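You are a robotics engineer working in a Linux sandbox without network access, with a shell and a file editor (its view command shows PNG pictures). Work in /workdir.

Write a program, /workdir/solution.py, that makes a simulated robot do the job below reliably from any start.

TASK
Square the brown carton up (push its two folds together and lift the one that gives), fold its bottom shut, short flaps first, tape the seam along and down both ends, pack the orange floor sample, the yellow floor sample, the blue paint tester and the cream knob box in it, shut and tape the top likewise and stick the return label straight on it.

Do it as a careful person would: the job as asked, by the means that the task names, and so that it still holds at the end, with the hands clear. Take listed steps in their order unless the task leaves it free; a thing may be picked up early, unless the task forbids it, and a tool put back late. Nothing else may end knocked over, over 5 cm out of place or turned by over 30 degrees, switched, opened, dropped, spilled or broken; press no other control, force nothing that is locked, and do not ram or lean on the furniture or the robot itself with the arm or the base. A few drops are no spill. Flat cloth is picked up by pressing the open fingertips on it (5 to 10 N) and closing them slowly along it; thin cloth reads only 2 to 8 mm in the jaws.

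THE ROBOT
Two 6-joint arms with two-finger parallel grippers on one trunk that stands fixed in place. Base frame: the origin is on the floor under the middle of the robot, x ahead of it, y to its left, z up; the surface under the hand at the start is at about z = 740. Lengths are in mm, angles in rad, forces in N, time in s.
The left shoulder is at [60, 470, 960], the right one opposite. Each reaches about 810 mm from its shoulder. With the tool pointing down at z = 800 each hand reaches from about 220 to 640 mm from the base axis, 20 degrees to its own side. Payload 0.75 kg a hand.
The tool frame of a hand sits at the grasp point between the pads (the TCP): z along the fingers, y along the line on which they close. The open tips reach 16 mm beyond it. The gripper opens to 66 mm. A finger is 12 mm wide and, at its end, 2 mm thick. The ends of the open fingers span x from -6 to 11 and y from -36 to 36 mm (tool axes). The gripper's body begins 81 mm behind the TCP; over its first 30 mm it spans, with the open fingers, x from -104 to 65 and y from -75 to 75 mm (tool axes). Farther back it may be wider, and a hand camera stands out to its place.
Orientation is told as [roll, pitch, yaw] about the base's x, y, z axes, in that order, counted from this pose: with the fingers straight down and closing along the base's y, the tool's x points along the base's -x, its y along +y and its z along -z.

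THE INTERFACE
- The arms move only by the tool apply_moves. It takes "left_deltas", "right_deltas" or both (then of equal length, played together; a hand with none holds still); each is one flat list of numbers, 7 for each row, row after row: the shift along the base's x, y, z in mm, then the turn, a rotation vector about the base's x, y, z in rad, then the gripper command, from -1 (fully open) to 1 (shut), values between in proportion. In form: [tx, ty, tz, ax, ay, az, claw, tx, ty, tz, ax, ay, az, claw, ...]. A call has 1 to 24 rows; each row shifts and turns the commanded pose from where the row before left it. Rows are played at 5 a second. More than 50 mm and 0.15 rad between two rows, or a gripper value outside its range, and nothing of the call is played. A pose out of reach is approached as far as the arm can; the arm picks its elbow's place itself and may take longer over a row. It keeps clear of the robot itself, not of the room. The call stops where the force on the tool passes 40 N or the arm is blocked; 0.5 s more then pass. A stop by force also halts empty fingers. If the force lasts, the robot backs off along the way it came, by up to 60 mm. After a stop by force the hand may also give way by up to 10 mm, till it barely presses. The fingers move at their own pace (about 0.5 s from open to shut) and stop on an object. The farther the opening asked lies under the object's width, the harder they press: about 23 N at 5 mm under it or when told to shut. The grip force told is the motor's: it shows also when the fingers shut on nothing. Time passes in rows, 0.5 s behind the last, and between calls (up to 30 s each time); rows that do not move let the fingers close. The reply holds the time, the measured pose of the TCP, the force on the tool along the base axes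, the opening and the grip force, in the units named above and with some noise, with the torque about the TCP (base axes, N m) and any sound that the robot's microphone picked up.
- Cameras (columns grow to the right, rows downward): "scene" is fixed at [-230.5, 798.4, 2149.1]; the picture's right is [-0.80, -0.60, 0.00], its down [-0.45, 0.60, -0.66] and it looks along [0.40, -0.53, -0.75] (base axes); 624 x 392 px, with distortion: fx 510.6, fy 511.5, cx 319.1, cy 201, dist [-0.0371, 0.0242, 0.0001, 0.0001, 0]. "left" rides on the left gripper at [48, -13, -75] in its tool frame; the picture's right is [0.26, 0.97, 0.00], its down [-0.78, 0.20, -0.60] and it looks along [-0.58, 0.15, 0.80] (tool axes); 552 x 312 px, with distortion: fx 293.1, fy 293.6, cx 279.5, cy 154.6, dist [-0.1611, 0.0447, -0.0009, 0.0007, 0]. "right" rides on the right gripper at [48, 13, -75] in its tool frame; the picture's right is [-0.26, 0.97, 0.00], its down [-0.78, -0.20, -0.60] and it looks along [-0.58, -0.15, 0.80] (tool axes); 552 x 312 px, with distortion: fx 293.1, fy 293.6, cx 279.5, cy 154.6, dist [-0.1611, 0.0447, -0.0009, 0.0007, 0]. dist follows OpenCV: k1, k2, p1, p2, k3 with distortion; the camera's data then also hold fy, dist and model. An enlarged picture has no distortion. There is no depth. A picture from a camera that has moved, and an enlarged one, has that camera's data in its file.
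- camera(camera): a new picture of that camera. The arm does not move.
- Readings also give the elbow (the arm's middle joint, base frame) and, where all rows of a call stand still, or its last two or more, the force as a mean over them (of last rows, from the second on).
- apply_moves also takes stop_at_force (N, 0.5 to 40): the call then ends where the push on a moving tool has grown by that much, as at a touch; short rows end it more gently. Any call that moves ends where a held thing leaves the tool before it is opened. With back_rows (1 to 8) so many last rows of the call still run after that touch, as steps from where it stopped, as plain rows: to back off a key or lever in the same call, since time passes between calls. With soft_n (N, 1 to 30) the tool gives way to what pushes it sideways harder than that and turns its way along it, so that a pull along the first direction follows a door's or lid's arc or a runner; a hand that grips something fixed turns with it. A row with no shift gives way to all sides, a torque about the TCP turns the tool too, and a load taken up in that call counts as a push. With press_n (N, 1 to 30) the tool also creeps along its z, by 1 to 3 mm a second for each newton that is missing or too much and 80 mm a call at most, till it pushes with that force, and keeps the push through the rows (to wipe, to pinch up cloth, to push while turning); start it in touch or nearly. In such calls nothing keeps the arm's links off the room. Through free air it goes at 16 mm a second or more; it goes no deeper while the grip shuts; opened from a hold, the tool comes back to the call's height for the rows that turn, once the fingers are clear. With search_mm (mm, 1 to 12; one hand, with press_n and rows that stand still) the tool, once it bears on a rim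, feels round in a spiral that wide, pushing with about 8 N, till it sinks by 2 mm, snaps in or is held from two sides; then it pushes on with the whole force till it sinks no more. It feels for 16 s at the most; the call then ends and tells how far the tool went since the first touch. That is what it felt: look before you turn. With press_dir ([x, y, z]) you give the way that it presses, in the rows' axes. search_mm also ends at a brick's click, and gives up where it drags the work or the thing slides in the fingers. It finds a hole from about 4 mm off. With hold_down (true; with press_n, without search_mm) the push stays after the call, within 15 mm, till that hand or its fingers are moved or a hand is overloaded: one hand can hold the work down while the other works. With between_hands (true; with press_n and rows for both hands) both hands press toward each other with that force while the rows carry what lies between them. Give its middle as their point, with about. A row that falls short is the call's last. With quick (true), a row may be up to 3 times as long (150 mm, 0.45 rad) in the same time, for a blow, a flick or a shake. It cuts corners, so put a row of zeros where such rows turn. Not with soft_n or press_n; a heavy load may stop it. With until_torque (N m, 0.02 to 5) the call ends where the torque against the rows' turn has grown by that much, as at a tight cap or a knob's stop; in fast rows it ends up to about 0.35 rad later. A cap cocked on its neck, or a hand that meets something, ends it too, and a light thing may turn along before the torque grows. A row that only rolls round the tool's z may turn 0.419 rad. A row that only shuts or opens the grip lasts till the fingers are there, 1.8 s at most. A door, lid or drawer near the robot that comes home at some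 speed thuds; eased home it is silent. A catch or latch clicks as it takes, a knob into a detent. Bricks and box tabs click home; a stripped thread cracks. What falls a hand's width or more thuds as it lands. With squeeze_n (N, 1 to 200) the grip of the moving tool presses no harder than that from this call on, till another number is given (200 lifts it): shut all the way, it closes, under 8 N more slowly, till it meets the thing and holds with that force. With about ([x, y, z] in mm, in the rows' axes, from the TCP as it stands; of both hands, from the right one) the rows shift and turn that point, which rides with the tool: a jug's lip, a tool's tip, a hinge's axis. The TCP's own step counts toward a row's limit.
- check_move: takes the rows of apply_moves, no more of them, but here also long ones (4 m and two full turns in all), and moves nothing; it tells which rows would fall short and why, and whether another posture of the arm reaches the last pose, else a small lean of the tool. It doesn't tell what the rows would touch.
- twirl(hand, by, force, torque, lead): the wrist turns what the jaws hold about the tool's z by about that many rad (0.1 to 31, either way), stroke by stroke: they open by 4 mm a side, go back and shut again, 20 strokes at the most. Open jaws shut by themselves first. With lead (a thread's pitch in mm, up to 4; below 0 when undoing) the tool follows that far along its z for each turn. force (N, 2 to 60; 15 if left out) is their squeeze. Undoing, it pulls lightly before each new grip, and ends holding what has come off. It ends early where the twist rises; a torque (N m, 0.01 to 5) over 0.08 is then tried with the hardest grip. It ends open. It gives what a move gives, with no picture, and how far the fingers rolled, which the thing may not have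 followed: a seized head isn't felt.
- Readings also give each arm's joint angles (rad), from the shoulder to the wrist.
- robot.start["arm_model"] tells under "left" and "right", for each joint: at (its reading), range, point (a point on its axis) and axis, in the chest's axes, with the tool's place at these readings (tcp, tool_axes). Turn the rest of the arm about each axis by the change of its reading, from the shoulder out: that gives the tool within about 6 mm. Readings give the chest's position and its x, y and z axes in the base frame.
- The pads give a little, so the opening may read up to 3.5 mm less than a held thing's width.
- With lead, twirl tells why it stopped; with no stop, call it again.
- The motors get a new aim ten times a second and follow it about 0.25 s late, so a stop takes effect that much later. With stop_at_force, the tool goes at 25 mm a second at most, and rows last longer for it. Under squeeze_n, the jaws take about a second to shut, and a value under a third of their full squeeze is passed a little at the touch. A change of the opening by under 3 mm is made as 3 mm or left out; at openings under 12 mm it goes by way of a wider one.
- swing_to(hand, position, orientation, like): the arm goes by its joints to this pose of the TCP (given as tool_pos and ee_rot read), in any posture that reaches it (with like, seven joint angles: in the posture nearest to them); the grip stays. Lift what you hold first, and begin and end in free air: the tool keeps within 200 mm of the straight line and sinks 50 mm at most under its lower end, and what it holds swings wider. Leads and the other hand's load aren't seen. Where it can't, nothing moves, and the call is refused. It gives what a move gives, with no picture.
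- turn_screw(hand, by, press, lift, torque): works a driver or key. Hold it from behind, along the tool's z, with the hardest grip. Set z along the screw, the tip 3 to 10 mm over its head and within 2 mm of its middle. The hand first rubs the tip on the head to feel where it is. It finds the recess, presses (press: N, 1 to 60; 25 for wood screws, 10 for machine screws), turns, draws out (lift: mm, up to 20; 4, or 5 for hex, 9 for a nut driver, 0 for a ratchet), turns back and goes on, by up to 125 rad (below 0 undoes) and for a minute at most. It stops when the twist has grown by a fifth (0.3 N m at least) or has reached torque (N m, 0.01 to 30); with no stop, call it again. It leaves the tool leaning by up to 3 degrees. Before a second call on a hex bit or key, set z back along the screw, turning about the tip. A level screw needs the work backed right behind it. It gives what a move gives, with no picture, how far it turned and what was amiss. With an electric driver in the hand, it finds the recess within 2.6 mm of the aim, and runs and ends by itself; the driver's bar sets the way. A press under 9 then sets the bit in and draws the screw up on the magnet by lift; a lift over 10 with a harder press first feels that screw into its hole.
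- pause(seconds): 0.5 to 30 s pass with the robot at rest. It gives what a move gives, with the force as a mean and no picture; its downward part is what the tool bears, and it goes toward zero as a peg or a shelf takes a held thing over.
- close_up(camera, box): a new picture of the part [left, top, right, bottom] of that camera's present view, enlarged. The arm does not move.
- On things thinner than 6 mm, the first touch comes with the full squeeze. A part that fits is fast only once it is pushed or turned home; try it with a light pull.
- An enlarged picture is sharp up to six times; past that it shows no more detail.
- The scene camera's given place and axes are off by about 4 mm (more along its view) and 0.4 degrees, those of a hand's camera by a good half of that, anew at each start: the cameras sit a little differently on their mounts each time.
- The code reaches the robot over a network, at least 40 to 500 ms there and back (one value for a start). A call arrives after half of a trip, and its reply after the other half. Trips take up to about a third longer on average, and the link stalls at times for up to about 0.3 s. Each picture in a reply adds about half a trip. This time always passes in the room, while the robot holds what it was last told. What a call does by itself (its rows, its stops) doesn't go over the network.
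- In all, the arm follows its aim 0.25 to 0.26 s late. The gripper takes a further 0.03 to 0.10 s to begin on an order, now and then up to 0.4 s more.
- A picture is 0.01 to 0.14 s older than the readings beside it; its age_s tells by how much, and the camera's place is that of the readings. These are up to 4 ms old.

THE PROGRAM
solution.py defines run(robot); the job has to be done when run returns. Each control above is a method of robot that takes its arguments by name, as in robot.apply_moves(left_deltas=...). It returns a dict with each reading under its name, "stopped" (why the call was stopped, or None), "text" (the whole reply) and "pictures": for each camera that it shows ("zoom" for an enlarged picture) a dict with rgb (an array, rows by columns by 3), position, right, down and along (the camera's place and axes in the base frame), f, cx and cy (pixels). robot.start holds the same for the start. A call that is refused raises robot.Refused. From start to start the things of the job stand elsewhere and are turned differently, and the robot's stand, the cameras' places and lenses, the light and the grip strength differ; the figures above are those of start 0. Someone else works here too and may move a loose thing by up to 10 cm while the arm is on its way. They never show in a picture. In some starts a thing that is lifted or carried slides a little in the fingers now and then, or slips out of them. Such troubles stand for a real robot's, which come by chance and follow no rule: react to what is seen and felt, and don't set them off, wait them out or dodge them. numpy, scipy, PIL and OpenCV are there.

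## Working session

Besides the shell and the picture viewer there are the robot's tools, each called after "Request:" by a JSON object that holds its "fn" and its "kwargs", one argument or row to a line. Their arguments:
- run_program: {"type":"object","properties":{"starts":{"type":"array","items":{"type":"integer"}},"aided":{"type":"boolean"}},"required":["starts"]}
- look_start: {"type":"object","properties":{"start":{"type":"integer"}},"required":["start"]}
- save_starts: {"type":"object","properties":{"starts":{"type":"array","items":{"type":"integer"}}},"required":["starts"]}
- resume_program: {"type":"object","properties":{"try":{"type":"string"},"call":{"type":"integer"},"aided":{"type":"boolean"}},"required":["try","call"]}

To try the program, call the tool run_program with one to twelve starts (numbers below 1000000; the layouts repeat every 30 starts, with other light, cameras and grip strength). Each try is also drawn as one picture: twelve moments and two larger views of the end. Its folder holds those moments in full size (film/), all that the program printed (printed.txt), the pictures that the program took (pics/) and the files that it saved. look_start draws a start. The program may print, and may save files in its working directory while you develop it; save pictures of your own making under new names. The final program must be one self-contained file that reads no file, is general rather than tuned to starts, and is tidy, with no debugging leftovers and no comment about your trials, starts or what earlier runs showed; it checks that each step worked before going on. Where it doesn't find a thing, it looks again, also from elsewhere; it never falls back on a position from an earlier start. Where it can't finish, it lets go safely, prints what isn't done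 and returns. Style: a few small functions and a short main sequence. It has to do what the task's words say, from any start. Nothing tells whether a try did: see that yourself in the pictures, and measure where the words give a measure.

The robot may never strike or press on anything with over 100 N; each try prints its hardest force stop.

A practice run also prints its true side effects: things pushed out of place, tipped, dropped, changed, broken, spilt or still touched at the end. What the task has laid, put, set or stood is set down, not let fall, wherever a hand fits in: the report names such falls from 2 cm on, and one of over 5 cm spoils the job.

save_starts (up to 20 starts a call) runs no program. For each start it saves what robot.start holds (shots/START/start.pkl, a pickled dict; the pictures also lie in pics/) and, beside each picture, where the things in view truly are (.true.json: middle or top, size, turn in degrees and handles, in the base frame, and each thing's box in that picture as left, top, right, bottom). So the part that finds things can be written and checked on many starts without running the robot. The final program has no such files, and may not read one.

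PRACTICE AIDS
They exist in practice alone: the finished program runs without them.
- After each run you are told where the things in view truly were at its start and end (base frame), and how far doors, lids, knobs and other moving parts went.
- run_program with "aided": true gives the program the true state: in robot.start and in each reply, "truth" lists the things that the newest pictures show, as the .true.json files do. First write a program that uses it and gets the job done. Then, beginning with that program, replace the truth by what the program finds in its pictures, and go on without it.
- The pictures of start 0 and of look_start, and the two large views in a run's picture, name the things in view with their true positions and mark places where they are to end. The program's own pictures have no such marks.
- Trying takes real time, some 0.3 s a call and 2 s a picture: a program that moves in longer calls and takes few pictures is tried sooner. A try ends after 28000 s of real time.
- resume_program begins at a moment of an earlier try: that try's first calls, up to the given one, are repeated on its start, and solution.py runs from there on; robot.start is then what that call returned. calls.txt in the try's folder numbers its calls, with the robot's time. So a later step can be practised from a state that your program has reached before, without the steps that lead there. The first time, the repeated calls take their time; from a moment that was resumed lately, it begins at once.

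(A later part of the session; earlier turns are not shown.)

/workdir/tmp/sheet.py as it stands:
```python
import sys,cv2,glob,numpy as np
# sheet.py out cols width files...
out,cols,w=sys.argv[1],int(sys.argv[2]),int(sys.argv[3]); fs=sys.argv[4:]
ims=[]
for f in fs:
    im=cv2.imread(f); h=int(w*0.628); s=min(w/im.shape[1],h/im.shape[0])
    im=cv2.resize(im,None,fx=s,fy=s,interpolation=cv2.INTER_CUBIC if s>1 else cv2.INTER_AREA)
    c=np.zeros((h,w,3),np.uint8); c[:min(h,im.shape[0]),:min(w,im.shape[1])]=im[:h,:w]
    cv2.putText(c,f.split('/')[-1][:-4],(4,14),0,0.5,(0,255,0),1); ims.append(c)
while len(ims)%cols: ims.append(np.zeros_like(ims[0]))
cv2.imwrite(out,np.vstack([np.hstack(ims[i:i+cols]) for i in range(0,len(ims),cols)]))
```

```bash
cd /workdir; cat src/8_tape.py; tail -60 runs/112_start2006/calls.txt | awk '{printf "%s:%s:%s ", $1,$2,substr($4,1,5)}'; ls runs/112_start2006/pics | tail -50 | grep png | tr '\n' ' '
```

```text
# ---------------------------------------------------------------- the tape gun and the label

HANDLE, ROLLER = np.array([-73, -29, 24.0]), np.array([104, -60.5, 29])
PEEL = shift(-5, 0, 27), shift(-11, 0, 52), shift(-21, 0, 82), shift(-41, 0, 132)
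LYING_DROOP, DROOP = 20, 36
GUN_SKEWS = 0, 6, -6, 10, -10, 14, -14, 17, -17


def gun_grasp(droop, handle=HANDLE):
    """The tool's pose in the gun's frame, when the gun has turned by an angle about the pads."""
    return shift(*handle) @ lean(0, 0, 180) @ turn("y", droop) @ shift(z=-11)


class HeldGun(Thing):
    """The tape gun in the jaws; its joint is the angle by which it droops about the pads."""

    def __init__(self, arm):
        super().__init__("tape gun", arm.load.boxes[1:], values=(0, 0, 0, DROOP))
        self.base = arm.pose() @ inverse(gun_grasp(0, [0, 0, 0]))

    def frame(self, droop):
        return turn("y", droop) @ shift(*-HANDLE)

    def shape(self, joints):
        return self.frame(*joints) @ self.boxes


def gun_pose(rim, y, z, swing_by):
    """The gun's pose when it hangs with its roller at this place in the plane of the seam."""
    return rim @ shift(0, y, z) @ turn("x", -swing_by) @ turn("z", 180) @ turn("y", 90) @ shift(*-ROLLER)


def measure_gun(cell):
    """Sees how far the gun droops in the right hand, and that its red handle still ends at the fingers."""
    arm, others = cell.right, cell.solids()
    check_hold(arm)
    held = HeldGun(arm)
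    views = [cell.scene_view(corners(held.solids())), cell.hand_view(cell.left), cell.hand_view(arm)]
    poses, outline = [view.pose for view in views], Outline(held.solids(), 5)
    values = best_of(views, held, outline, grid([0], [0], [0], range(5, 76, 3)), others)
    values, _ = refine(views, outline, lambda values: (poses, held.solids(values)), values, values, [1, 0, 0, 5], (8, 5, 3, 2), others)
    pose = held.pose(values) @ held.frame(values[3])
    arm.grasp, cell.droop = inverse(pose) @ arm.pose(), max(cell.droop, values[3])
    beyond = views[2].project(apply(pose, grid(range(-49, -42, 2), (-33, -29, -25), [46])))
    red, green, _ = np.median(views[2].at(views[2].rgb, beyond), 0) + 8
    if red > 2.6 * green:
        raise Trouble("the gun has slid in the fingers")
    return values[3]


def take_gun(cell):
    """Takes the gun by its handle, close to the roll, and lifts it till it hangs free."""
    arm = cell.right
    pick_up(cell, arm, cell.gun, [gun_grasp(LYING_DROOP)], GUN_SKEWS, 200)
    arm.grasp = gun_grasp(DROOP)
    cell.go(arm, shift(z=55) @ arm.goal, step=12)
    cell.go(arm, shift(z=210) @ arm.goal, step=25)
    measure_gun(cell)


def hang_gun(cell):
    """Holds the gun upright beside the carton. If it droops amiss, the hand tips over and eases its grip till it slips."""
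    arm, tip, way = cell.right, 12, 0
    hanging = gun_pose(rim_frame(cell.carton), -220, 40, 0) @ gun_grasp(DROOP)
    for attempt in range(7):
        cell.travel(arm, hanging, step=20)
        amiss = measure_gun(cell) - DROOP
        if abs(amiss) < 4.5 + 0.5 * attempt:
            return
        tip, way = np.clip(tip + 1.2 * way * amiss, 0, 55), np.sign(amiss)
        cell.go(arm, hanging @ turn("y", -way * tip), step=12)
        for squeeze in (10, 10, 200):
            cell.grip({arm: 0}, squeeze_n=squeeze)
    raise Trouble("the gun hangs askew")


def put_gun_back(cell):
    """Stands the gun on its nose where it lay, and lowers its handle."""
    arm, gun = cell.right, cell.gun
    arm.contact, handle = TIP, apply(arm.grasp, [0, 0, 11])
    grasp, askew = choose(cell, arm, gun, [gun_grasp(LYING_DROOP, handle)], skews=GUN_SKEWS)
    pose, length = gun.pose() @ shift(-6) @ askew, ROLLER[0] + 12 - handle[0]
    place = pose @ inverse(grasp)

    def raised(angle):
        sin, cos = sincos(angle)
        return shift(*place[:3, 0] * length * (1 - cos) + [0, 0, length * sin]) @ pose

    slope = max(cell.droop, DROOP) - LYING_DROOP
    arm.grasp = gun_grasp(LYING_DROOP + slope, handle)
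    cell.travel(arm, shift(z=110) @ raised(slope), step=20)
    cell.go(arm, shift(z=25) @ raised(slope), step=20)
    cell.go(arm, *map(raised, np.linspace(slope, 0, 5)), step=10, free=False)
    release(cell, arm, [*place[:2, 3], yaw_of(place)], 30)
    cell.go(arm, shift(z=110) @ pose)


def roller_lag(cell):
    """How far the roller trails its goal: across the seam, along it and upward."""
    arm = cell.right
    return apply(arm.goal - arm.pose(), arm.contact) @ cell.carton.pose()[:3, :3]


def roll(cell, *stations, wait=0, slack=26):
    """Takes the roller through stations (y, z, swing, push along y and z); tells whether tape was heard to run."""
    arm, rim = cell.right, rim_frame(cell.carton)
    arm.contact = apply(inverse(arm.grasp), ROLLER)
    cell.go(arm, *[gun_pose(rim, *station[:3]) @ arm.grasp for station in stations], step=6, free=False,
            push=[rim[:3, :3] @ [0, *station[3:]] for station in stations], wait=wait)
    if np.linalg.norm(roller_lag(cell)) > slack:
        raise Trouble("the roller left its track")
    return bool(re.search(r"\brip\b", cell.reply["text"]))


def twist(cell):
    """By how much a push has wrenched the jaws open. The roller then lies some twelve times as much lower."""
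    return max(cell.right.width() - cell.gun_width, 0)


def start_level(cell, place=None):
    """The gun's room at the carton's right end, and the swing at which it is as level as that room allows."""
    ring = [[54 * sin, 54 * cos, z] for sin, cos in map(sincos, range(0, 360, 10)) for z in (0, 54)]
    others = np.array([*cell.solids([cell.carton, *cell.goods]), cell.label.pose() @ upright(26, 0, 114, 120, 0, 75), shift(z=14) @ FURNITURE[0]])
    rim = rim_frame(cell.carton, place)
    return max([(min(gaps(apply(gun_pose(rim, -140, -28, by), ring), others).min(), 6), by) for by in range(-60, -39, 4)], key=lambda option: option[0])


def start_tape(cell):
    """Presses the tape's end on the carton's right end and rolls up that wall, harder if the tape is not heard to run."""
    arm, rim, level = cell.right, rim_frame(cell.carton), start_level(cell)[1]
    for press in (7, 8, 9):
        hang_gun(cell)
        cell.go(arm, gun_pose(rim, -143, -23, level) @ arm.grasp, step=20, free=False)
        if (arm.pose() - arm.goal)[2, 3] > 11:
            level += 6
            continue
        cell.settle({arm: arm.goal})
        cell.gun_width = arm.width()
        foot = roll(cell, (-125, -23, level, 0, 0), (-125, -23, level, press, 0), wait=3)
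        wall = roll(cell, (-125, -6 + 8 * twist(cell), level, press, 0))
        for more in (0, 1.5, 3) if foot or wall else ():
            top = -5 + np.clip(roller_lag(cell)[2], 0, 13) + 11 * twist(cell)
            if roll(cell, (-125, top, level, press + more, 0), wait=2, slack=50) or foot and wall or more == 3:
                return level
        roll(cell, (-160, -10, level + 7, 0, 0))
    raise Trouble("the tape does not take")


def run_tape(cell, level):
    """Lifts the roller over the corner and rolls it along the seam, while the left hand makes way and then holds on again."""
    left, rim = cell.left, rim_frame(cell.carton)
    y = -125 + np.clip(-roller_lag(cell)[1] - 10, 0, 20)
    roll(cell, (y, 16 + 4 * twist(cell), level + 3, 2, 1), (y + 1, 28, -35, 0, 1))
    clear = 28 + np.clip(roller_lag(cell)[2], 0, 12)
    roll(cell, (y + 3, clear, -30, 0, 1), (-102, clear, -10, 1, 1))
    onset = -102 + np.clip(roller_lag(cell)[1], 0, 14)
    roll(cell, (onset, clear - 2, -8, 1, 1), (onset, 18.5, -5, 1, -8), wait=2)
    roll(cell, (15, 18.5, 0, 1, -8))
    cell.go(left, shift(z=25) @ left.goal, push=[0, 0, 0], step=8)
    left.opening, hold = 0, rim @ tip_at([55, 65, 6.5], lean(-150, 42))
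    cell.go(left, rim @ tip_at([75, 115, 50], lean(-150, 42)))
    roll(cell, (85, 18.5, 10, 1, -8))
    cell.go(left, shift(z=25) @ hold)
    cell.go(left, hold, push=[0, 0, -16], step=5, free=False)
    roll(cell, (106, 18.5, 20, 1, -7))


def end_tape(cell):
    """Takes the roller round the left corner and down that end, pressing harder until the tape is heard to run."""
    arm, rim = cell.right, rim_frame(cell.carton)

    def room(by):
        poses = [gun_pose(rim, y, z, by) @ arm.grasp for y, z in ((141, 3), (125, -32))]
        return min(cell.room(arm, poses, [cell.carton]), posture(RIGHT, poses[0])[2] - 35, 10)

    level = max(range(68, 47, -2), key=room)
    roll(cell, (124, 18.5, 32, 0, -6))
    roll(cell, (136, 17, 45, 0, 0), (141, 3, level, 0, 0))
    roll(cell, (141, -np.clip(roller_lag(cell)[2], 0, 10), level, 0, 0))
    y = 133
    for z, most in ((-2, 2.3), (-25, 2.3), (-31, 0)):
        while not roll(cell, (y, z + 12 * twist(cell), level, -4, 0), wait=1) and y > 104 and twist(cell) < most:
            y -= 4
        y -= 3


def draw_off(cell):
    """Draws the gun away from the carton, which cuts the tape, and then the hand that holds the flaps."""
    (left, right), rim = cell.arms, rim_frame(cell.carton)
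    _, y, z = apply(inverse(rim) @ right.pose() @ inverse(right.grasp), ROLLER)
    way = [(y, 60, 0)] if z > 12 or abs(y) < 100 else np.array([(148, z, 45), (180, -10, 25), (185, 50, 5)]) * [np.sign(y), 1, np.sign(y)]
    cell.go(right, *[gun_pose(rim, *station) @ right.grasp for station in way], push=[0, 0, 0], step=6)
    cell.go(left, shift(z=25) @ left.goal, push=[0, 0, 0], step=8)
    cell.go(left, shift(-20, 120, 40) @ left.goal)
    cell.travel(left, rest_pose(left))
    cell.go(right, *[gun_pose(rim, y, 130, 0) @ right.grasp for y in (min(way[-1][0], 150), -220)])


def tape_shows(cell):
    """For each length of the strip, from the right end to the left, whether it is more orange or shinier than the card beside it."""
    rim = rim_frame(cell.carton)
    track = [(-114, -27), (-114, -6), *[(y, 7.5) for y in np.linspace(-101, 101, 12)], (114, -6), (114, -27)]
    points = apply(rim, grid((-15, -9, 9, 15, -42, -34, 34, 42), [0], [0]) + np.insert(track, 0, 0, axis=1)[:, None])
    shows = np.zeros(len(track), bool)
    for attempt, arm in product(range(2), cell.arms):
        if not shows.all():
            view = look(cell, arm, apply(rim, [0, 80 * arm.side, 0]), 270, attempt, rim[:3, :3] @ [0, 0.7 * arm.side, 0.7])
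            tones = np.log(view.at(cv2.blur(view.rgb, (3, 3)), view.project(points)) + 6.0) @ [[1, 1], [0, 0], [-1, 0]]
            clear = view.shows(points.reshape(-1, 3), rim @ np.array([upright(0, 0, 160, 224, -90, 6)])).reshape(-1, 8).all(1)
            shows |= clear & (np.maximum(np.median(tones[:, :4], 1) - np.median(tones[:, 4:], 1), 0).sum(1) > 0.25)
    return shows


class HeldLabel(Thing):
    """The label in the jaws, on a base at the fingertips; its joint is the angle by which its free part droops."""

    def __init__(self, base):
        super().__init__("label", [upright(8, 0, 38, 76, 0, 0.2), upright(38, 0, 76, 76, 0, 0.2)], values=(0, 0, 0, 19))
        self.base = base

    def shape(self, joints):
        return np.array([self.boxes[0], shift(27) @ turn("y", *joints) @ self.boxes[1]])


def peel_label(cell):
    """Peels the label off its feeder by its free end; gives the hand's azimuth to it."""
    arm = cell.right

    def room(grasp):
        way = [cell.label.pose() @ pose for pose in (grasp @ shift(z=-40), grasp, *PEEL @ grasp)]
        return min(cell.room(arm, way, [cell.label], 22), 18)

    grasps = [tip_at([-46, 0, 73], lean(azimuth, tilt, 90)) for azimuth in (0, -8, 8, -16, 16, -25, 25, 35) for tilt in (68, 60, 52)]
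    grasp, pinch = hover(cell, arm, cell.label, sorted(grasps, key=room, reverse=True))
    cell.settle({arm: shift(z=8) @ pinch @ shift(z=-40)})
    cell.settle({arm: pinch}, step=6)
    cell.grip({arm: 0})
    cell.go(arm, *[cell.label.pose() @ peel @ grasp for peel in PEEL], step=8)
    return np.degrees(np.arctan2(grasp[1, 2], grasp[0, 2]))


def label_grasp(cell, base):
    """The right hand's pose to the label that hangs from it, between what the left camera shows and what was meant."""
    for attempt in range(2):
        label, middle = HeldLabel(base), base @ turn("y", 13) @ shift(46)
        if locate([look(cell, cell.left, middle[:3, 3], 280, attempt, middle[:3, 2])], label, 16, 18, {3: (12, 27)}, step=4) > 0.6:
            return inverse(label.pose(label.values * [0, 1, 0.6, 1])) @ cell.right.goal
    raise Trouble("the label does not hang from the fingers")


def stick_label(cell):
    """Lays the label on the near flap, far end first, and presses it on."""
    (left, right), rim = cell.arms, rim_frame(cell.carton)

    def over(y, z):
        return rim @ shift(-36, y, 6.5 + z) @ turn("z", 90) @ turn("y", 24)

    grasp = turn("y", -24) @ tip_at([0, 0, 0], lean(peel_label(cell), 66, 90))
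    cell.travel(right, over(-30, 130) @ grasp, step=15)
    cell.settle({right: over(-30, 100) @ grasp})
    grasp = label_grasp(cell, over(-30, 100))
    cell.settle({right: over(-28, 75) @ grasp}, step=10)
    cell.go(right, *[over(y, z) @ grasp for y, z in ((-30, 55), (-35, 40), (-40, 25), (-43, 12), (-44, 3))], step=4, free=False)
    left.opening, hold = 0, rim @ tip_at([-36, 20, 6.5], lean(-90, 30))
    cell.travel(left, shift(z=60) @ hold)
    cell.go(left, shift(z=8) @ hold)
    cell.go(left, hold, push=[0, 0, -8], step=4, free=False)
    cell.grip({right: 14})
    cell.go(right, over(-52, 8) @ grasp, over(-70, 10) @ grasp, step=3)
    cell.go(right, over(-130, 60) @ grasp)
    cell.go(left, shift(z=15) @ hold, push=[0, 0, 0])
    left.opening = 48
    for y in (45, 15, -15, -45):
        spot = rim @ tip_at([-36, y, 6.5], lean(-90, 30))
        cell.go(left, shift(z=15) @ spot)
        cell.go(left, spot, push=[0, 0, -8], step=5, free=False)
        cell.go(left, shift(z=15) @ spot, push=[0, 0, 0])
    cell.go(left, shift(z=70) @ spot)


def label_shows(cell):
    """Whether the label is seen to lie straight on the carton's top."""
    label = Thing("label", [upright(0, 0, 114, 76, 0, 0.6)], colour="white", turning=45, values=(-36, 0, 90))
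    label.base = rim_frame(cell.carton) @ shift(z=6.5)
    views = [look(cell, arm, label.pose()[:3, 3], 260, side=(0, 0, 1)) for arm in cell.arms]
    fit = likeness(views, label, 40, 30, ())
    return fit > 0.7 and abs(label.values[2] - 90) < 10
742:1893.1:camer 743:1899.4:apply 744:1899.8:camer 745:1904.3:apply 746:1904.7:camer 747:1906.4:apply 748:1907.5:apply 749:1908.7:apply 750:1911.2:apply 751:1912.3:apply 752:1913.5:apply 753:1915.3:apply 754:1920.0:apply 755:1925.8:apply 756:1928.5:apply 757:1930.1:apply 758:1931.2:apply 759:1936.9:apply 760:1940.1:apply 761:1940.5:camer 762:1946.0:apply 763:1946.4:camer 764:1948.7:apply 765:1949.8:apply 766:1951.0:apply 767:1956.1:apply 768:1960.0:apply 769:1961.6:apply 770:1963.4:apply 771:1965.1:apply 772:1968.2:apply 773:1969.9:apply 774:1971.6:apply 775:1973.2:apply 776:1975.1:apply 777:1976.9:apply 778:1978.1:apply 779:1979.8:apply 780:1981.5:apply 781:1982.6:apply 782:1984.3:apply 783:1986.4:apply 784:1987.8:apply 785:1989.6:apply 786:1991.3:apply 787:1992.7:apply 788:1998.5:apply 789:2002.8:apply 790:2003.3:camer 791:2008.9:apply 792:2009.3:camer 793:2011.2:apply 794:2012.9:apply 795:2014.0:apply 796:2015.8:apply 797:2021.5:apply 798:2023.5:apply 799:2029.2:apply 800:2031.5:apply 801:2032.9:apply 677_right.png 684_zoom.png 685_left.png 686_right.png 692_zoom.png 693_left.png 694_right.png 731_left.png 735_right.png 737_left.png 740_right.png 751_left.png 753_right.png 757_right.png 759_right.png 773_left.png 775_left.png 802_left.png 804_right.png 806_right.png 808_right.png 823_left.png 825_left.png 853_left.png 855_right.png 
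```

```bash
cd /workdir; P=runs/112_start2004/pics; python3 tmp/sheet.py tmp/a.png 3 520 $P/326_left.png $P/330_right.png $P/333_left.png $P/338_right.png $P/349_left.png $P/351_right.png $P/355_left.png $P/358_right.png $P/359_zoom.png; P=runs/112_start2006/pics; python3 tmp/sheet.py tmp/b.png 3 520 $P/751_left.png $P/753_right.png $P/757_right.png $P/759_right.png $P/773_left.png $P/775_left.png $P/802_left.png $P/804_right.png $P/806_right.png $P/808_right.png $P/823_left.png $P/825_left.png $P/853_left.png $P/855_right.png runs/112_start2006/film/11*.png
```

```text
(no output)
```

View /workdir/tmp/a.png

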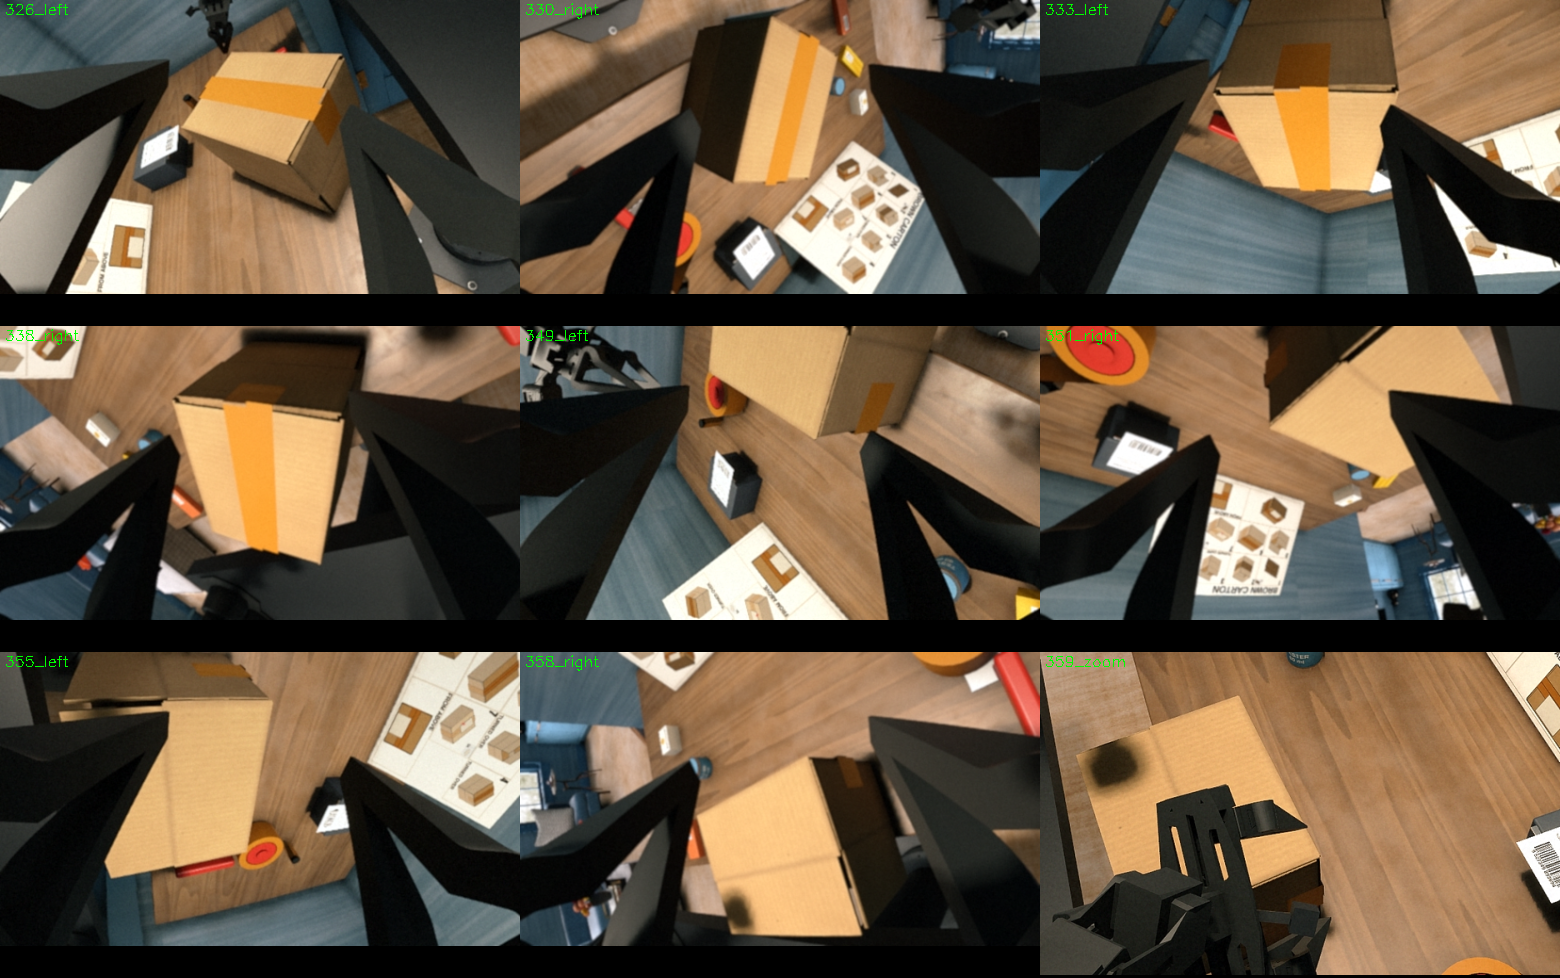

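View /workdir/tmp/b.png

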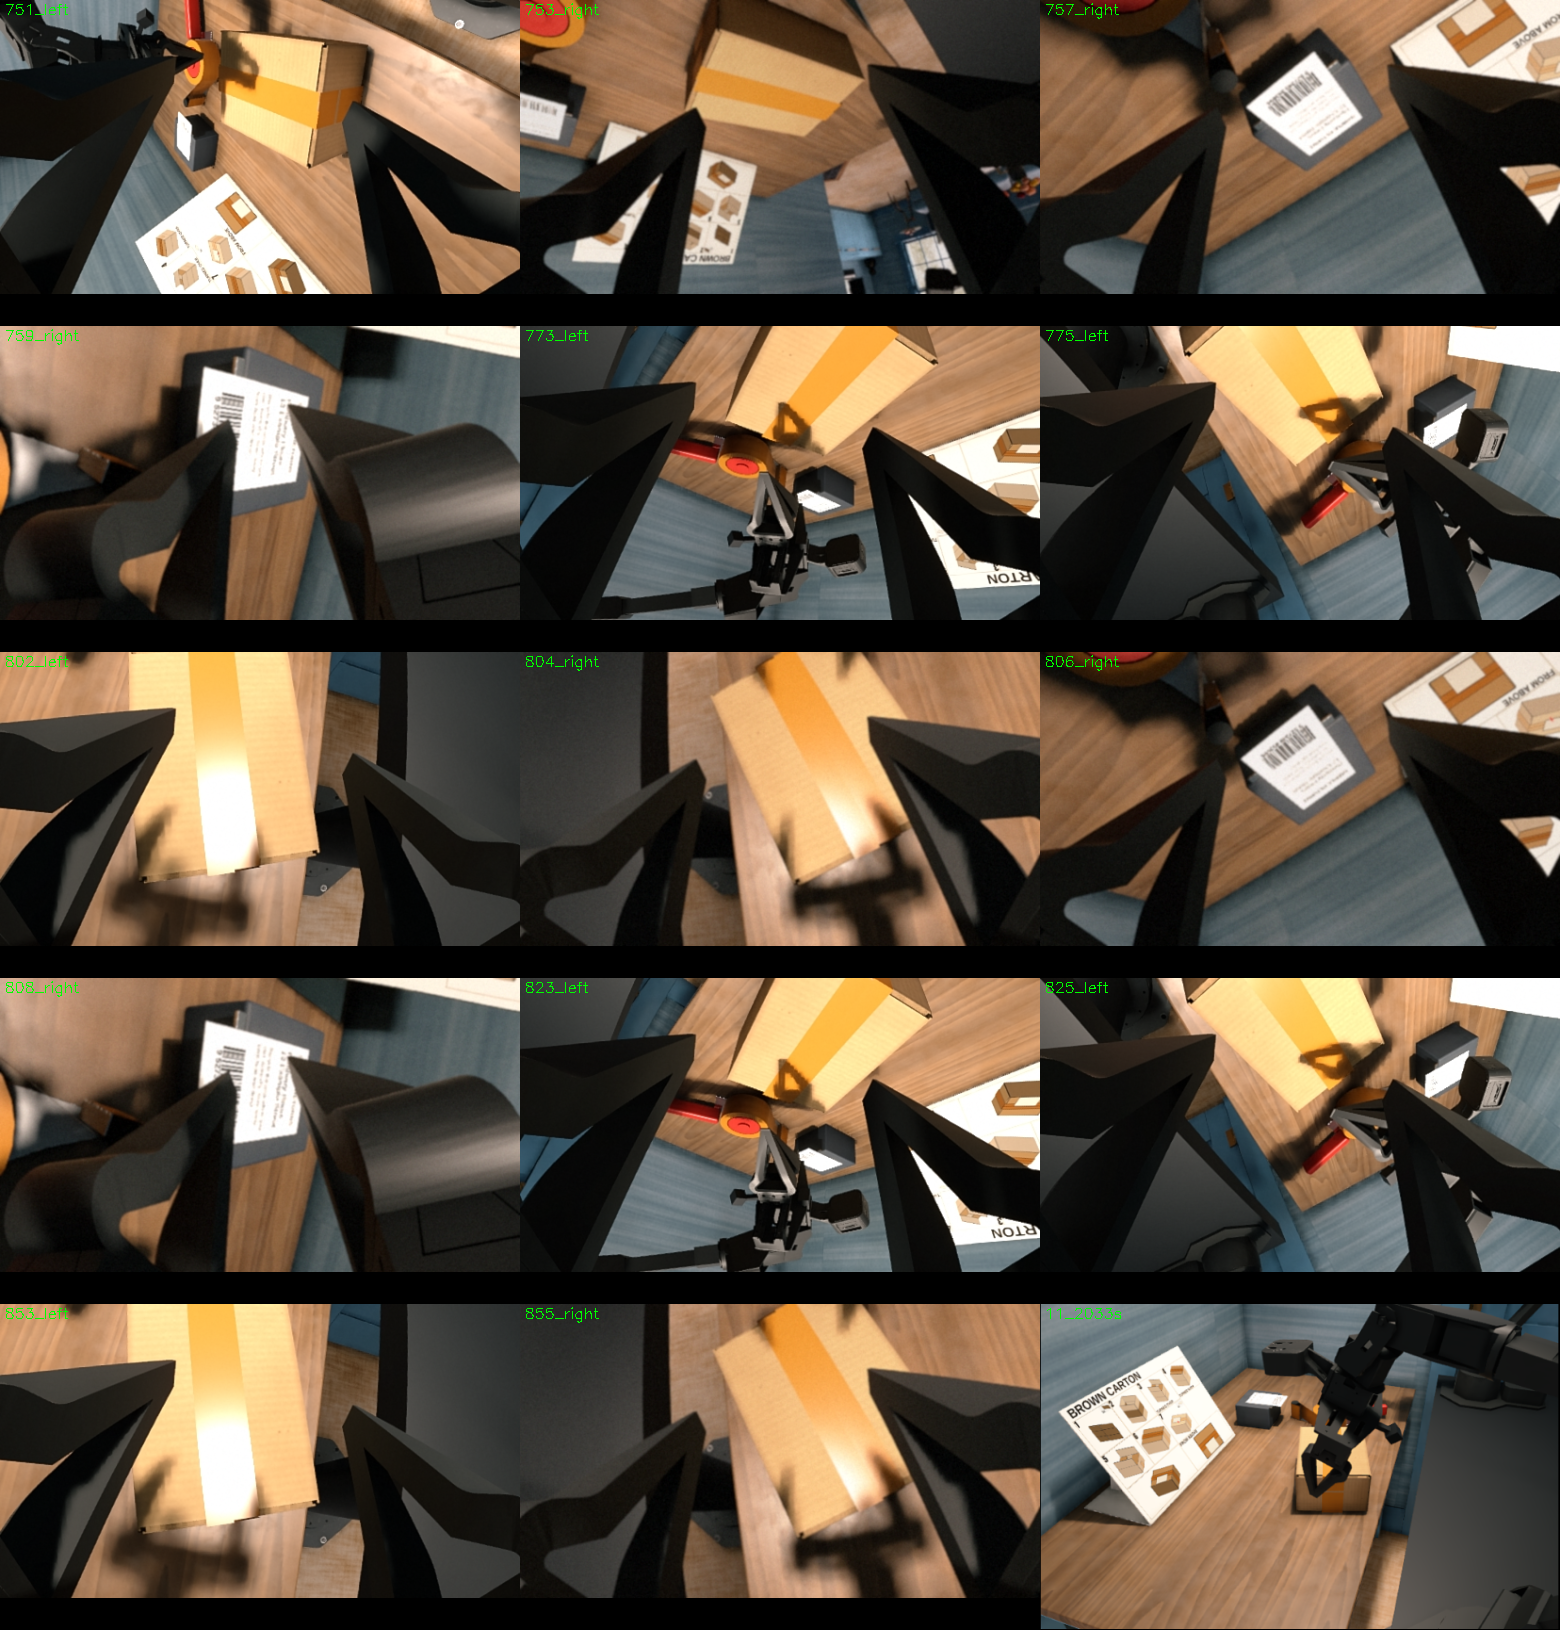

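```bash
cd /workdir; cat src/7_goods.py; cat src/4_arms.py
```

```text
# ---------------------------------------------------------------- loose things

WORK_AREA = np.array([block([240, -300, 700], [600, 205, 800]), block([240, 200, 700], [420, 290, 800])])
LANES = {"orange sample": ((25,), 0), "yellow sample": ((-10, 3), 0), "knob box": ((-25,), 0), "paint tester": ((8,), 20)}
PACKING_TILT = 12
TILTS, SKEWS = (PACKING_TILT, 24, 35, 46), (0, 12, -12)


def breadth(thing):
    return 2 * halves(thing.boxes)[-1, 1]


def top_grasps(thing, tilts=(PACKING_TILT,)):
    """Tool poses across a thing's middle, in its frame."""
    point = [0, 0, max(corners(thing.boxes)[:, 2].max() - 16, 4)]
    return [tip_at(point, lean(azimuth, tilt)) for tilt in tilts for azimuth in range(0, 360, 180 if thing.turning else 20)]


def above(pose):
    return shift(z=50) @ pose @ shift(25, 0, -20)


def choose(cell, arm, thing, grasps, place=None, skews=(0,)):
    """A grasp for which an arm has room at the thing's place, and the same as the hand comes, askew if need be."""
    place = thing.pose() if place is None else place
    opening = 22 if thing is cell.label else min(breadth(thing) + 20, OPEN)
    for skew in skews:
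        for grasp in grasps:
            askew = pose_of(grasp[:3, 3], turn("z", skew)[:3, :3] @ grasp[:3, :3])
            if cell.room(arm, [place @ askew, above(place @ askew)], [thing], opening) > 3:
                return grasp, askew
    return None


def hover(cell, arm, thing, grasps, skews=(0,)):
    """Brings the hand before a thing and makes sure from there where that lies; gives a grasp and its pose."""
    for attempt in range(2):
        views = [look(cell, arm, corners(thing.solids()).mean(0), 300 if thing in (cell.gun, cell.label) else 250, attempt)]
        if not is_there(cell, thing, views, 0.72):
            search(cell, thing, [arm], views)
        choice = choose(cell, arm, thing, grasps, skews=skews)
        if choice is None:
            raise Trouble(f"the {thing.name} cannot be reached")
        arm.opening = 22 if thing is cell.label else OPEN
        cell.travel(arm, above(thing.pose() @ choice[1]))
        if is_there(cell, copy(thing), [cell.hand_view(arm)], 0.7):
            break
    return choice[0], thing.pose() @ choice[1]


def holds(arm):
    return arm.load and abs(arm.width() - breadth(arm.load)) < 9


def check_hold(arm):
    if not holds(arm):
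        raise Trouble(f"the {arm.load.name} is not in the fingers")


def pick_up(cell, arm, thing, grasps, skews=(0,), squeeze=10):
    """Takes a thing and lifts it a little."""
    grasp, pose = hover(cell, arm, thing, grasps, skews)
    arm.opening = min(breadth(thing) + 30, OPEN)
    cell.settle({arm: shift(z=30) @ pose})
    if cell.go(arm, pose, step=8, stop_at_force=15):
        raise Trouble(f"the fingers met something at the {thing.name}")
    cell.settle({arm: pose})
    cell.grip({arm: 0}, squeeze_n=squeeze)
    arm.load, arm.grasp = thing, grasp
    check_hold(arm)
    cell.go(arm, shift(z=45) @ pose, step=12)
    check_hold(arm)


def release(cell, arm, values, gap=14):
    thing, arm.load = arm.load, None
    thing.values = np.array(values, float)
    cell.grip({arm: min(breadth(thing) + gap, OPEN)}, squeeze_n=200)


def set_down(cell, arm, values):
    """Sets what the hand holds down at these values on its base."""
    pose = arm.load.pose(values) @ arm.grasp
    cell.travel(arm, shift(z=35) @ pose, step=30)
    cell.settle({arm: shift(z=8) @ pose}, step=12)
    cell.go(arm, shift(z=-2) @ pose, step=4, free=False, stop_at_force=20)
    check_hold(arm)
    release(cell, arm, values)
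    cell.go(arm, shift(z=60) @ pose, step=15)


def is_ready(cell, thing, values=None):
    """Whether a thing lies out of the carton's way, and so that the left hand can take it for packing."""
    return apart(thing.solids(values), cell.reserved) > 0 and choose(cell, cell.left, thing, top_grasps(thing), thing.pose(values))


def parking(cell, arm):
    """A free place, far to the left, where what the hand holds will lie ready and leaves the fingers room at the others."""
    thing, others = arm.load, cell.solids([cell.carton])
    thing.base = shift(z=TABLE)
    choices = {other: is_ready(cell, other) for other in cell.goods if other in cell.things and other is not thing}
    hands = [solid for other in choices if choices[other] for solid in other.pose() @ choices[other][1] @ hand_solids(LEFT, OPEN)]
    places = sorted(grid(range(330, 660, 20), range(235, 375, 15), range(-180, 180, 30)),
                    key=lambda values: values[0] - 2 * values[1] + 0.2 * abs(values[2] - thing.values[2]))
    for gap, values in product((25, 8), places):
        solids = thing.solids(values)
        if (corners(solids)[:, 0].min() > 300 and corners(solids)[:, 1].max() < 398 and apart(solids, others) > gap
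                and apart(solids, np.array([*others, *hands])) > 8
                and is_ready(cell, thing, values) and choose(cell, arm, thing, [arm.grasp], thing.pose(values))):
            return values
    raise Trouble(f"there is no room for the {thing.name}")


def midway(cell, arm):
    """A place, on the flat carton or clear of it, where the left hand can take over what the right one holds."""
    thing, carton = arm.load, cell.carton
    for values in sorted(grid(range(340, 500, 20), range(-80, 81, 20), range(-180, 180, 20)), key=lambda values: abs(values[1])):
        on_top = carton.covers(corners(thing.solids(values)))
        thing.base = shift(z=TABLE + 10 * on_top)
        if (apart(thing.solids(values), cell.solids([carton] * int(on_top))) > 25
                and choose(cell, arm, thing, [arm.grasp], thing.pose(values))
                and choose(cell, cell.left, thing, top_grasps(thing), thing.pose(values))):
            return values
    raise Trouble(f"there is no place to hand the {thing.name} over")


def nearer_arm(cell, thing):
    return cell.left if thing.values[1] > 0 else cell.right


def corridor(cell, thing):
    """The room that a thing needs to be dragged straight toward the nearer shoulder till it is in reach."""
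    way = shoulder(nearer_arm(cell, thing).hand)[:2] - thing.values[:2]
    length, width = max(np.linalg.norm(way) - 575, 0), np.linalg.norm(halves(thing.boxes)[0, :2]) * 2 + 20
    return on_table(*thing.values[:2], np.degrees(np.arctan2(way[1], way[0]))) @ upright(length / 2 + 15, 0, length + width - 30, width, 0, 60)


def draw_near(cell, arm, thing):
    """Drags a thing that lies too far off or too tight for a grasp by the shortest free way to where it can be taken."""
    top = apply(thing.pose(), [0, 0, corners(thing.boxes)[:, 2].max() + 2])
    inward = (shoulder(arm.hand) - top) * [1, 1, 0]
    spots = [pressing(arm, top + near * inward / np.linalg.norm(inward)) for near in range(-8, 21, 2)]
    start, others = apply(hover(cell, arm, thing, inverse(thing.pose()) @ spots)[1], TIP), cell.solids([thing])
    for move in sorted(grid(span(260, 20), span(260, 20), [0]), key=np.linalg.norm):
        moves = np.linspace([0, 0, 0], move, 6)
        if (np.hypot(*thing.values[:2] + (move - shoulder(arm.hand))[:2]) < 585
                and all(apart(shift(*part) @ thing.solids(), others) > 9 for part in moves[2:])
                and choose(cell, arm, thing, top_grasps(thing, TILTS), shift(*move) @ thing.pose(), SKEWS)):
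            drag(cell, {arm: start + moves}, 5)
            thing.values[:2] += move[:2]
            return
    raise Trouble(f"the {thing.name} is hemmed in")


def difficulty(cell, thing):
    """0 if the left hand can take a thing, 1 if only the right one can, 2 if neither."""
    grasps = top_grasps(thing, TILTS)
    return next((k for k, arm in enumerate(cell.arms) if choose(cell, arm, thing, grasps, skews=SKEWS)), 2)


def bring_on(cell, thing, stage):
    """Takes a thing one stage further on its way to where it lies ready."""
    if stage == 2:
        arm = nearer_arm(cell, thing)
        draw_near(cell, arm, thing)
    else:
        arm = cell.arms[stage]
        pick_up(cell, arm, thing, top_grasps(thing, TILTS), SKEWS)
        set_down(cell, arm, (parking, midway)[stage](cell, arm))
    if arm is cell.right:
        cell.travel(arm, rest_pose(arm))


def check_grasp(cell, arm):
    """Sees how the thing that a hand holds lies between its fingers."""
    view, thing, pose = cell.hand_view(arm), arm.load, arm.pose() @ inverse(arm.grasp)
    values, fit = refine([view], Outline(thing.boxes, 3, thing.rounds), lambda values: ([view.pose], pose @ nudge(values) @ thing.boxes),
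                         np.zeros(6), np.zeros(6), [8, 2, 4, 1, 5, 2], (24, 16, 10, 6, 4, 3, 2))
    if fit > 0.8:
        arm.grasp = inverse(nudge(values)) @ arm.grasp


def stow(cell, thing):
    """Lays a thing in its lane. The hand nearly fills the carton, so it tilts about its middle to reach a side."""
    arm, rim, (tilts, floor) = cell.left, rim_frame(cell.carton), LANES[thing.name]
    side = np.sign(tilts[0])

    def inside(x, tilt, z=None):
        attitude = turn("y", -tilt) @ lean(-90, PACKING_TILT)
        rail, points = apply(attitude, [-5, 0, -93]), corners(attitude @ arm.held())
        return rim @ shift(x - rail[0], -points[:, 1].mean(), floor - 96 - points[:, 2].min() if z is None else z - rail[2]) @ attitude

    pick_up(cell, arm, thing, top_grasps(thing))
    cell.travel(arm, inside(-35 * side, 20 * side, 254), step=30)
    check_grasp(cell, arm)
    last = [inside(0, tilt) for tilt in tilts]
    way = [inside(x * side, 20 * side, z) for x, z in ((-35, 215), (-35, 185), (-35, 168), (10, 138), (10, 115), (-7, 88), (-7, 61))]
    cell.go(arm, way[0], step=12)
    cell.go(arm, way[1], step=8)
    cell.go(arm, *way[2:5], step=12, free=False)
    cell.go(arm, *[pose for pose in way[5:] if pose[2, 3] > last[0][2, 3] + 12], *[shift(z=8) @ pose for pose in last], last[-1],
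            step=8, free=False)
    cell.go(arm, shift(z=-2 - np.clip((arm.pose() - arm.goal)[2, 3], 0, 10)) @ last[-1], step=4, free=False)
    leave = shift(z=30) @ last[-1], inside(0, 0.7 * tilts[-1], 144), inside(0, 0, 234)
    check_hold(arm)
    release(cell, arm, thing.values, 8)
    cell.things.remove(thing)
    cell.go(arm, leave[0], step=8, free=False)
    cell.go(arm, *leave[1:], step=15)


# ---------------------------------------------------------------- the arms

TIP = np.array([2, 0, 16.0])


class Arm:
    """One soft arm: what it reads, how far its joints read amiss, where it is meant to be, what it holds."""

    def __init__(self, hand, start):
        self.hand, self.side, self.reading = hand, SIDE[hand], start
        self.offset = np.zeros(6)
        self.mount = inverse(self.told()) @ View(start["pictures"][hand]).pose
        self.opening, self.contact = OPEN, TIP
        self.load, self.grasp = None, np.eye(4)
        self.outline = Outline(self.solids(self.joints()), 20)
        self.resume()

    def told(self):
        rotation = Rotation.from_euler("xyz", self.reading[self.hand + "_ee_rot"]).as_matrix()
        return pose_of(self.reading[self.hand + "_tool_pos"], rotation) @ turn("y", 180)

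    def joints(self):
        q = np.degrees(self.reading[self.hand + "_joint angles"])[[0, 1, 3, 4, 5, 6]]
        return q * [-self.side, 1, 1, -self.side, 1, -self.side] + self.offset

    def correction(self, q, offset):
        """What turns a pose as read at these joint readings into the true one."""
        return links(self.hand, q + offset)[2] @ inverse(links(self.hand, q)[2])

    def pose(self):
        return self.correction(self.joints() - self.offset, self.offset) @ self.told()

    def set_offset(self, offset):
        q = posture(self.hand, self.goal)
        self.goal, self.offset = links(self.hand, q - self.offset + offset)[2], offset

    def width(self):
        return self.reading[self.hand + "_gripper_width"]

    def held(self):
        """The solids of its load, in the tool's frame."""
        return inverse(self.grasp) @ self.load.boxes if self.load else np.zeros((0, 4, 4))

    def solids(self, q, opening=None):
        return arm_solids(self.hand, q, hand_solids(self.hand, self.opening if opening is None else opening))

    def resume(self):
        """Takes the present pose for the goal, as the robot does after a stop."""
        self.goal, self.command = self.pose(), self.told()
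        self.lead, self.force = np.zeros(6), np.zeros(3)

    def make_up(self):
        """Lets the next rows make up for what the hand is off its goal."""
        goal, here = (posture(self.hand, pose, self.joints()) for pose in (self.goal, self.pose()))
        self.lead = np.clip(self.lead + 4 * (goal - here), -FRICTION_LAG, FRICTION_LAG)
        self.command = stepped(self.command, step_between(self.goal, self.pose()))

    def rows(self, poses, forces):
        """Rows for a path, each joint led by its friction lag and by its give under the loads."""
        q, rows, self.trail = posture(self.hand, self.goal, self.joints()), [], []
        for pose, force in zip(poses, forces):
            before, q = q, posture(self.hand, pose, q)
            self.lead = np.clip(self.lead + 4 * (q - before), -FRICTION_LAG, FRICTION_LAG)
            give = deflection(self.hand, q, force, self.contact)
            if self.load:
                give += deflection(self.hand, q, [0, 0, self.load.weight], self.held()[:, :3, 3].mean(0))
            aim = np.clip(q - self.offset + self.lead + give, JOINT_LOW, JOINT_HIGH)
            row = step_between(self.command, links(self.hand, aim)[2])
            row /= max(1, np.linalg.norm(row[:3]) / 49, np.linalg.norm(row[3:]) / 0.148)
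            rows += [*row, 1 - 2 * self.opening / OPEN]
            self.command, self.goal, self.force = stepped(self.command, row), pose, force
            self.trail.append((self.command, pose))
        return [float(value) for value in rows]

    def clearance(self, postures, obstacles, opening=None):
        """At each posture, the least gap between the obstacles and the arm with what it holds."""
        gripper = hand_solids(self.hand, opening or max(self.opening, self.width()))
        load = samples(self.held(), 20) if self.load and not opening else np.zeros((0, 3))
        result = []
        for q in postures:
            points = np.r_[self.outline.on(arm_solids(self.hand, q, gripper))[0], apply(links(self.hand, q)[2], load)]
            rough = gaps(points[::8], obstacles).min(1)
            result.append(gaps(points, obstacles[rough < rough.min() + 60]).min())
        return np.array(result)


def rest_pose(arm):
    return tip_at([300, 400 * arm.side, 1060], lean(0, 20))


class Cell:
    """The robot and what is known of the things before it."""

    def __init__(self, robot):
        self.robot, self.reply = robot, robot.start
        self.arms = self.left, self.right = [Arm(hand, robot.start) for hand in HANDS]
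        self.carton, self.things, self.unexplored, self.reserved = Carton(), [], [BENCH], WORK_AREA
        self.label, self.gun, *self.goods = make_things()
        self.droop, self.gun_width = 0, 0
        self.wall = min(-610, corners(self.right.solids(self.right.joints()))[:, 1].min() - 40)
        self.scene, self.errors = View(robot.start["pictures"]["scene"]), np.zeros((5, 6))

    def solids(self, but=()):
        """Of the things that lie on the bench."""
        but = [*but, self.left.load, self.right.load]
        return np.array([solid for thing in self.things if thing not in but for solid in thing.solids()]).reshape(-1, 4, 4)

    def fixtures(self, but=()):
        return np.array([FURNITURE[1], block([-200, self.wall - 100, 500], [950, self.wall, 1800]),
                         *self.unexplored, *self.solids(but)])

    def obstacles(self, arm, but=()):
        other = self.right if arm is self.left else self.left
        return np.array([FURNITURE[0], *self.fixtures(but), *other.solids(other.joints()), *other.pose() @ other.held()])

    def take(self, reply):
        self.reply = self.left.reading = self.right.reading = reply

    def move(self, paths, step=30.0, free=True, wait=0, push=None, **options):
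        """Takes each arm through its poses. `free` says that they end touching nothing firm; `push` gives for
        an arm the force that it exerts at each pose, or at all of them. Tells whether a sought touch came."""
        forces = {arm: np.broadcast_to((push or {}).get(arm, arm.force), (len(paths[arm]), 3)) for arm in paths}
        poses, pushes = {arm: [arm.goal] for arm in paths}, {arm: [arm.force] for arm in paths}
        for i, targets in enumerate(zip(*paths.values())):
            steps = {arm: step_between(poses[arm][-1], target) for arm, target in zip(paths, targets)}
            count = 1 + int(max(max(np.linalg.norm(s[:3]) / step, np.linalg.norm(s[3:]) / 0.11,
                                    np.linalg.norm(forces[arm][i] - pushes[arm][-1]) / 2.5) for arm, s in steps.items()))
            for arm in paths:
                poses[arm] += [stepped(poses[arm][-1], steps[arm] * (k + 1) / count) for k in range(count)]
                pushes[arm] += list(np.linspace(pushes[arm][-1], forces[arm][i], count + 1)[1:])
        for arm in paths:
            poses[arm], pushes[arm] = (rows[arm][1:] + rows[arm][-1:] * wait for rows in (poses, pushes))
        if self.play(poses, pushes, options):
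            return True
        for arm in paths if free else ():
            arm.make_up()
        return False

    def play(self, poses, pushes, options):
        """Plays a row for each pose, and goes on where a row fell a little short. Tells whether a sought touch came."""
        done = 0
        while done < max(map(len, poses.values())):
            deltas = {arm.hand + "_deltas": arm.rows(poses[arm][done:done + 24], pushes[arm][done:done + 24]) for arm in poses}
            try:
                self.take(self.robot.apply_moves(**deltas, **options))
            except self.robot.Refused as refusal:
                self.reply = {**self.reply, "stopped": str(refusal)}
            row, short = min(re.findall(r"\(row (\d+): [^\n]*?short by ([\d.]+) mm", self.reply["text"]), default=(24, 0))
            if self.reply["stopped"] or float(short) > 20:
                for arm in poses:
                    arm.resume()
                if self.reply["stopped"] and "stop_at_force" in options:
                    return True
                raise Trouble(f"a move was stopped ({self.reply['stopped'] or 'out of reach'})")
            for arm in poses if short else ():
                arm.command, arm.goal = arm.trail[int(row) - 1]
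                arm.make_up()
            done += int(row)
        return False

    def go(self, arm, *poses, push=None, **options):
        return self.move({arm: list(poses)}, push=None if push is None else {arm: push}, **options)

    def settle(self, poses, step=30.0):
        """Takes arms to poses in free air and corrects until the readings agree."""
        for _ in range(3):
            self.move({arm: [pose] for arm, pose in poses.items()}, step=step)
            if max(np.linalg.norm((arm.pose() - pose)[:3, 3]) for arm, pose in poses.items()) < 1.5:
                break

    def grip(self, openings, **options):
        for arm, opening in openings.items():
            arm.opening = opening
        self.move({arm: [arm.goal] for arm in openings}, wait=3, free=False, **options)

    def room(self, arm, poses, but=(), opening=None):
        """The least of the gaps (mm) and of the joints' rooms (half degrees) at these poses."""
        postures = [posture(arm.hand, pose) for pose in poses]
        joints = 2 * min(map(joint_room, postures))
        return joints if joints < 0 else min(joints, arm.clearance(postures, self.fixtures(but), opening).min())

    def routes(self, arm, pose, but=()):
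        """Ways by the joints to a pose, the most direct first, each with the mm by which it comes too near anything."""
        obstacles, ends = self.obstacles(arm, but), (arm.goal, pose)
        rooms = arm.clearance([posture(arm.hand, end) for end in ends], obstacles)
        for via in ([], [rest_pose(arm)]):
            for lifts in (0, 0), (0, 80), (80, 0), (80, 80), (0, 180), (180, 0), (180, 180), (280, 280):
                first, last = (shift(z=0.7 * lift) @ end @ shift(z=-0.3 * lift) for lift, end in zip(lifts, ends))
                stops = ([posture(arm.hand, stop, arm.joints()) for stop in (arm.goal, first)]
                         + [posture(arm.hand, stop) for stop in (*via, last, pose)])
                way = [q for a, b in zip(stops, stops[1:])
                       for q in np.linspace(a, b, int(np.ceil(np.abs(b - a) / [3, 3, 4, 6, 5, 6]).max()) + 1)[1:]]
                path = np.array([*(links(arm.hand, q)[2] for q in way), pose])
                need = np.min([np.minimum(room - 3 + 0.15 * np.linalg.norm((path - end)[:, :3, 3], axis=1), 25)
                               for room, end in zip(rooms, ends)], 0)
                if all(np.abs(q - np.clip(q, JOINT_LOW, JOINT_HIGH)).max() < 8 and q[2] > CRANK + 1 for q in stops[2 - bool(lifts[0]):]):
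                    yield path, np.max(need[:-1] - arm.clearance(way, obstacles), initial=0)

    def travel(self, arm, pose, but=(), step=36.0):
        best, lack = None, 12
        for path, short in self.routes(arm, pose, but):
            if short < lack:
                best, lack = path, short
            if lack == 0:
                break
        if best is None:
            raise Trouble(f"the {arm.hand} hand has no free way")
        self.go(arm, *best, step=step)

    def view(self, picture, arm=None):
        """A picture of the scene camera, or of the one on an arm, with its true pose."""
        blockers = np.concatenate([one.solids(one.joints(), one.width())[:12 if one is arm else None] for one in self.arms])
        view = View(picture)
        view.arm, view.joints = arm, arm and arm.joints() - arm.offset
        view.pose = self.camera_pose(view, self.errors)
        view.blockers = inverse(view.pose) @ blockers
        return view

    def camera_pose(self, view, errors):
        """`errors` holds in five rows each arm's joint offsets, each hand camera's error and the scene camera's."""
        if view.arm is None:
            return self.scene.pose @ nudge(errors[4]) @ inverse(self.scene.pose) @ view.told
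        k = self.arms.index(view.arm)
        return view.arm.correction(view.joints, errors[k]) @ view.told @ nudge(errors[2 + k])

    def hand_view(self, arm):
        return self.view(self.robot.camera(camera=arm.hand)["pictures"][arm.hand], arm)

    def scene_view(self, points):
        """An enlarged picture of the part of the scene that holds these points."""
        pixels = np.clip(self.scene.project(points), 0, self.scene.size - 1)
        box = [*np.maximum(pixels.min(0) - 12, 0), *np.minimum(pixels.max(0) + 12, self.scene.size)]
        return self.view(self.robot.close_up(camera="scene", box=[int(edge) for edge in box])["pictures"]["zoom"])

    def viewpoints(self, arm, target, distance, steepness=0.55, side=(0, 0, 1)):
        """Free poses, the easiest first, from which the hand's camera sees a point past the fingers, from one side."""
        sight = arm.mount[:3, :3] @ [0, -0.15, 0.99]
        attitudes = [lean(*angles) for angles in grid(range(-180, 180, 30), (0, 25, 50, 75), range(-135, 181, 45))]
        poses = [shift(*target) @ attitude @ shift(*-arm.mount[:3, 3] - distance * sight)
                 for attitude in attitudes if attitude[:3, :3] @ sight @ side < -steepness]
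        easy, obstacles = posture(arm.hand, rest_pose(arm)), self.obstacles(arm)
        options = [(posture(arm.hand, pose), pose) for pose in poses if 200 < pose[0, 3] < 620]
        for q, pose in sorted(options, key=lambda option: np.abs((option[0] - easy) * [2, 1, 1, 1, 1, 0.5]).sum()):
            if joint_room(q) > 10 and arm.clearance([q], obstacles) > 45:
                yield pose
```

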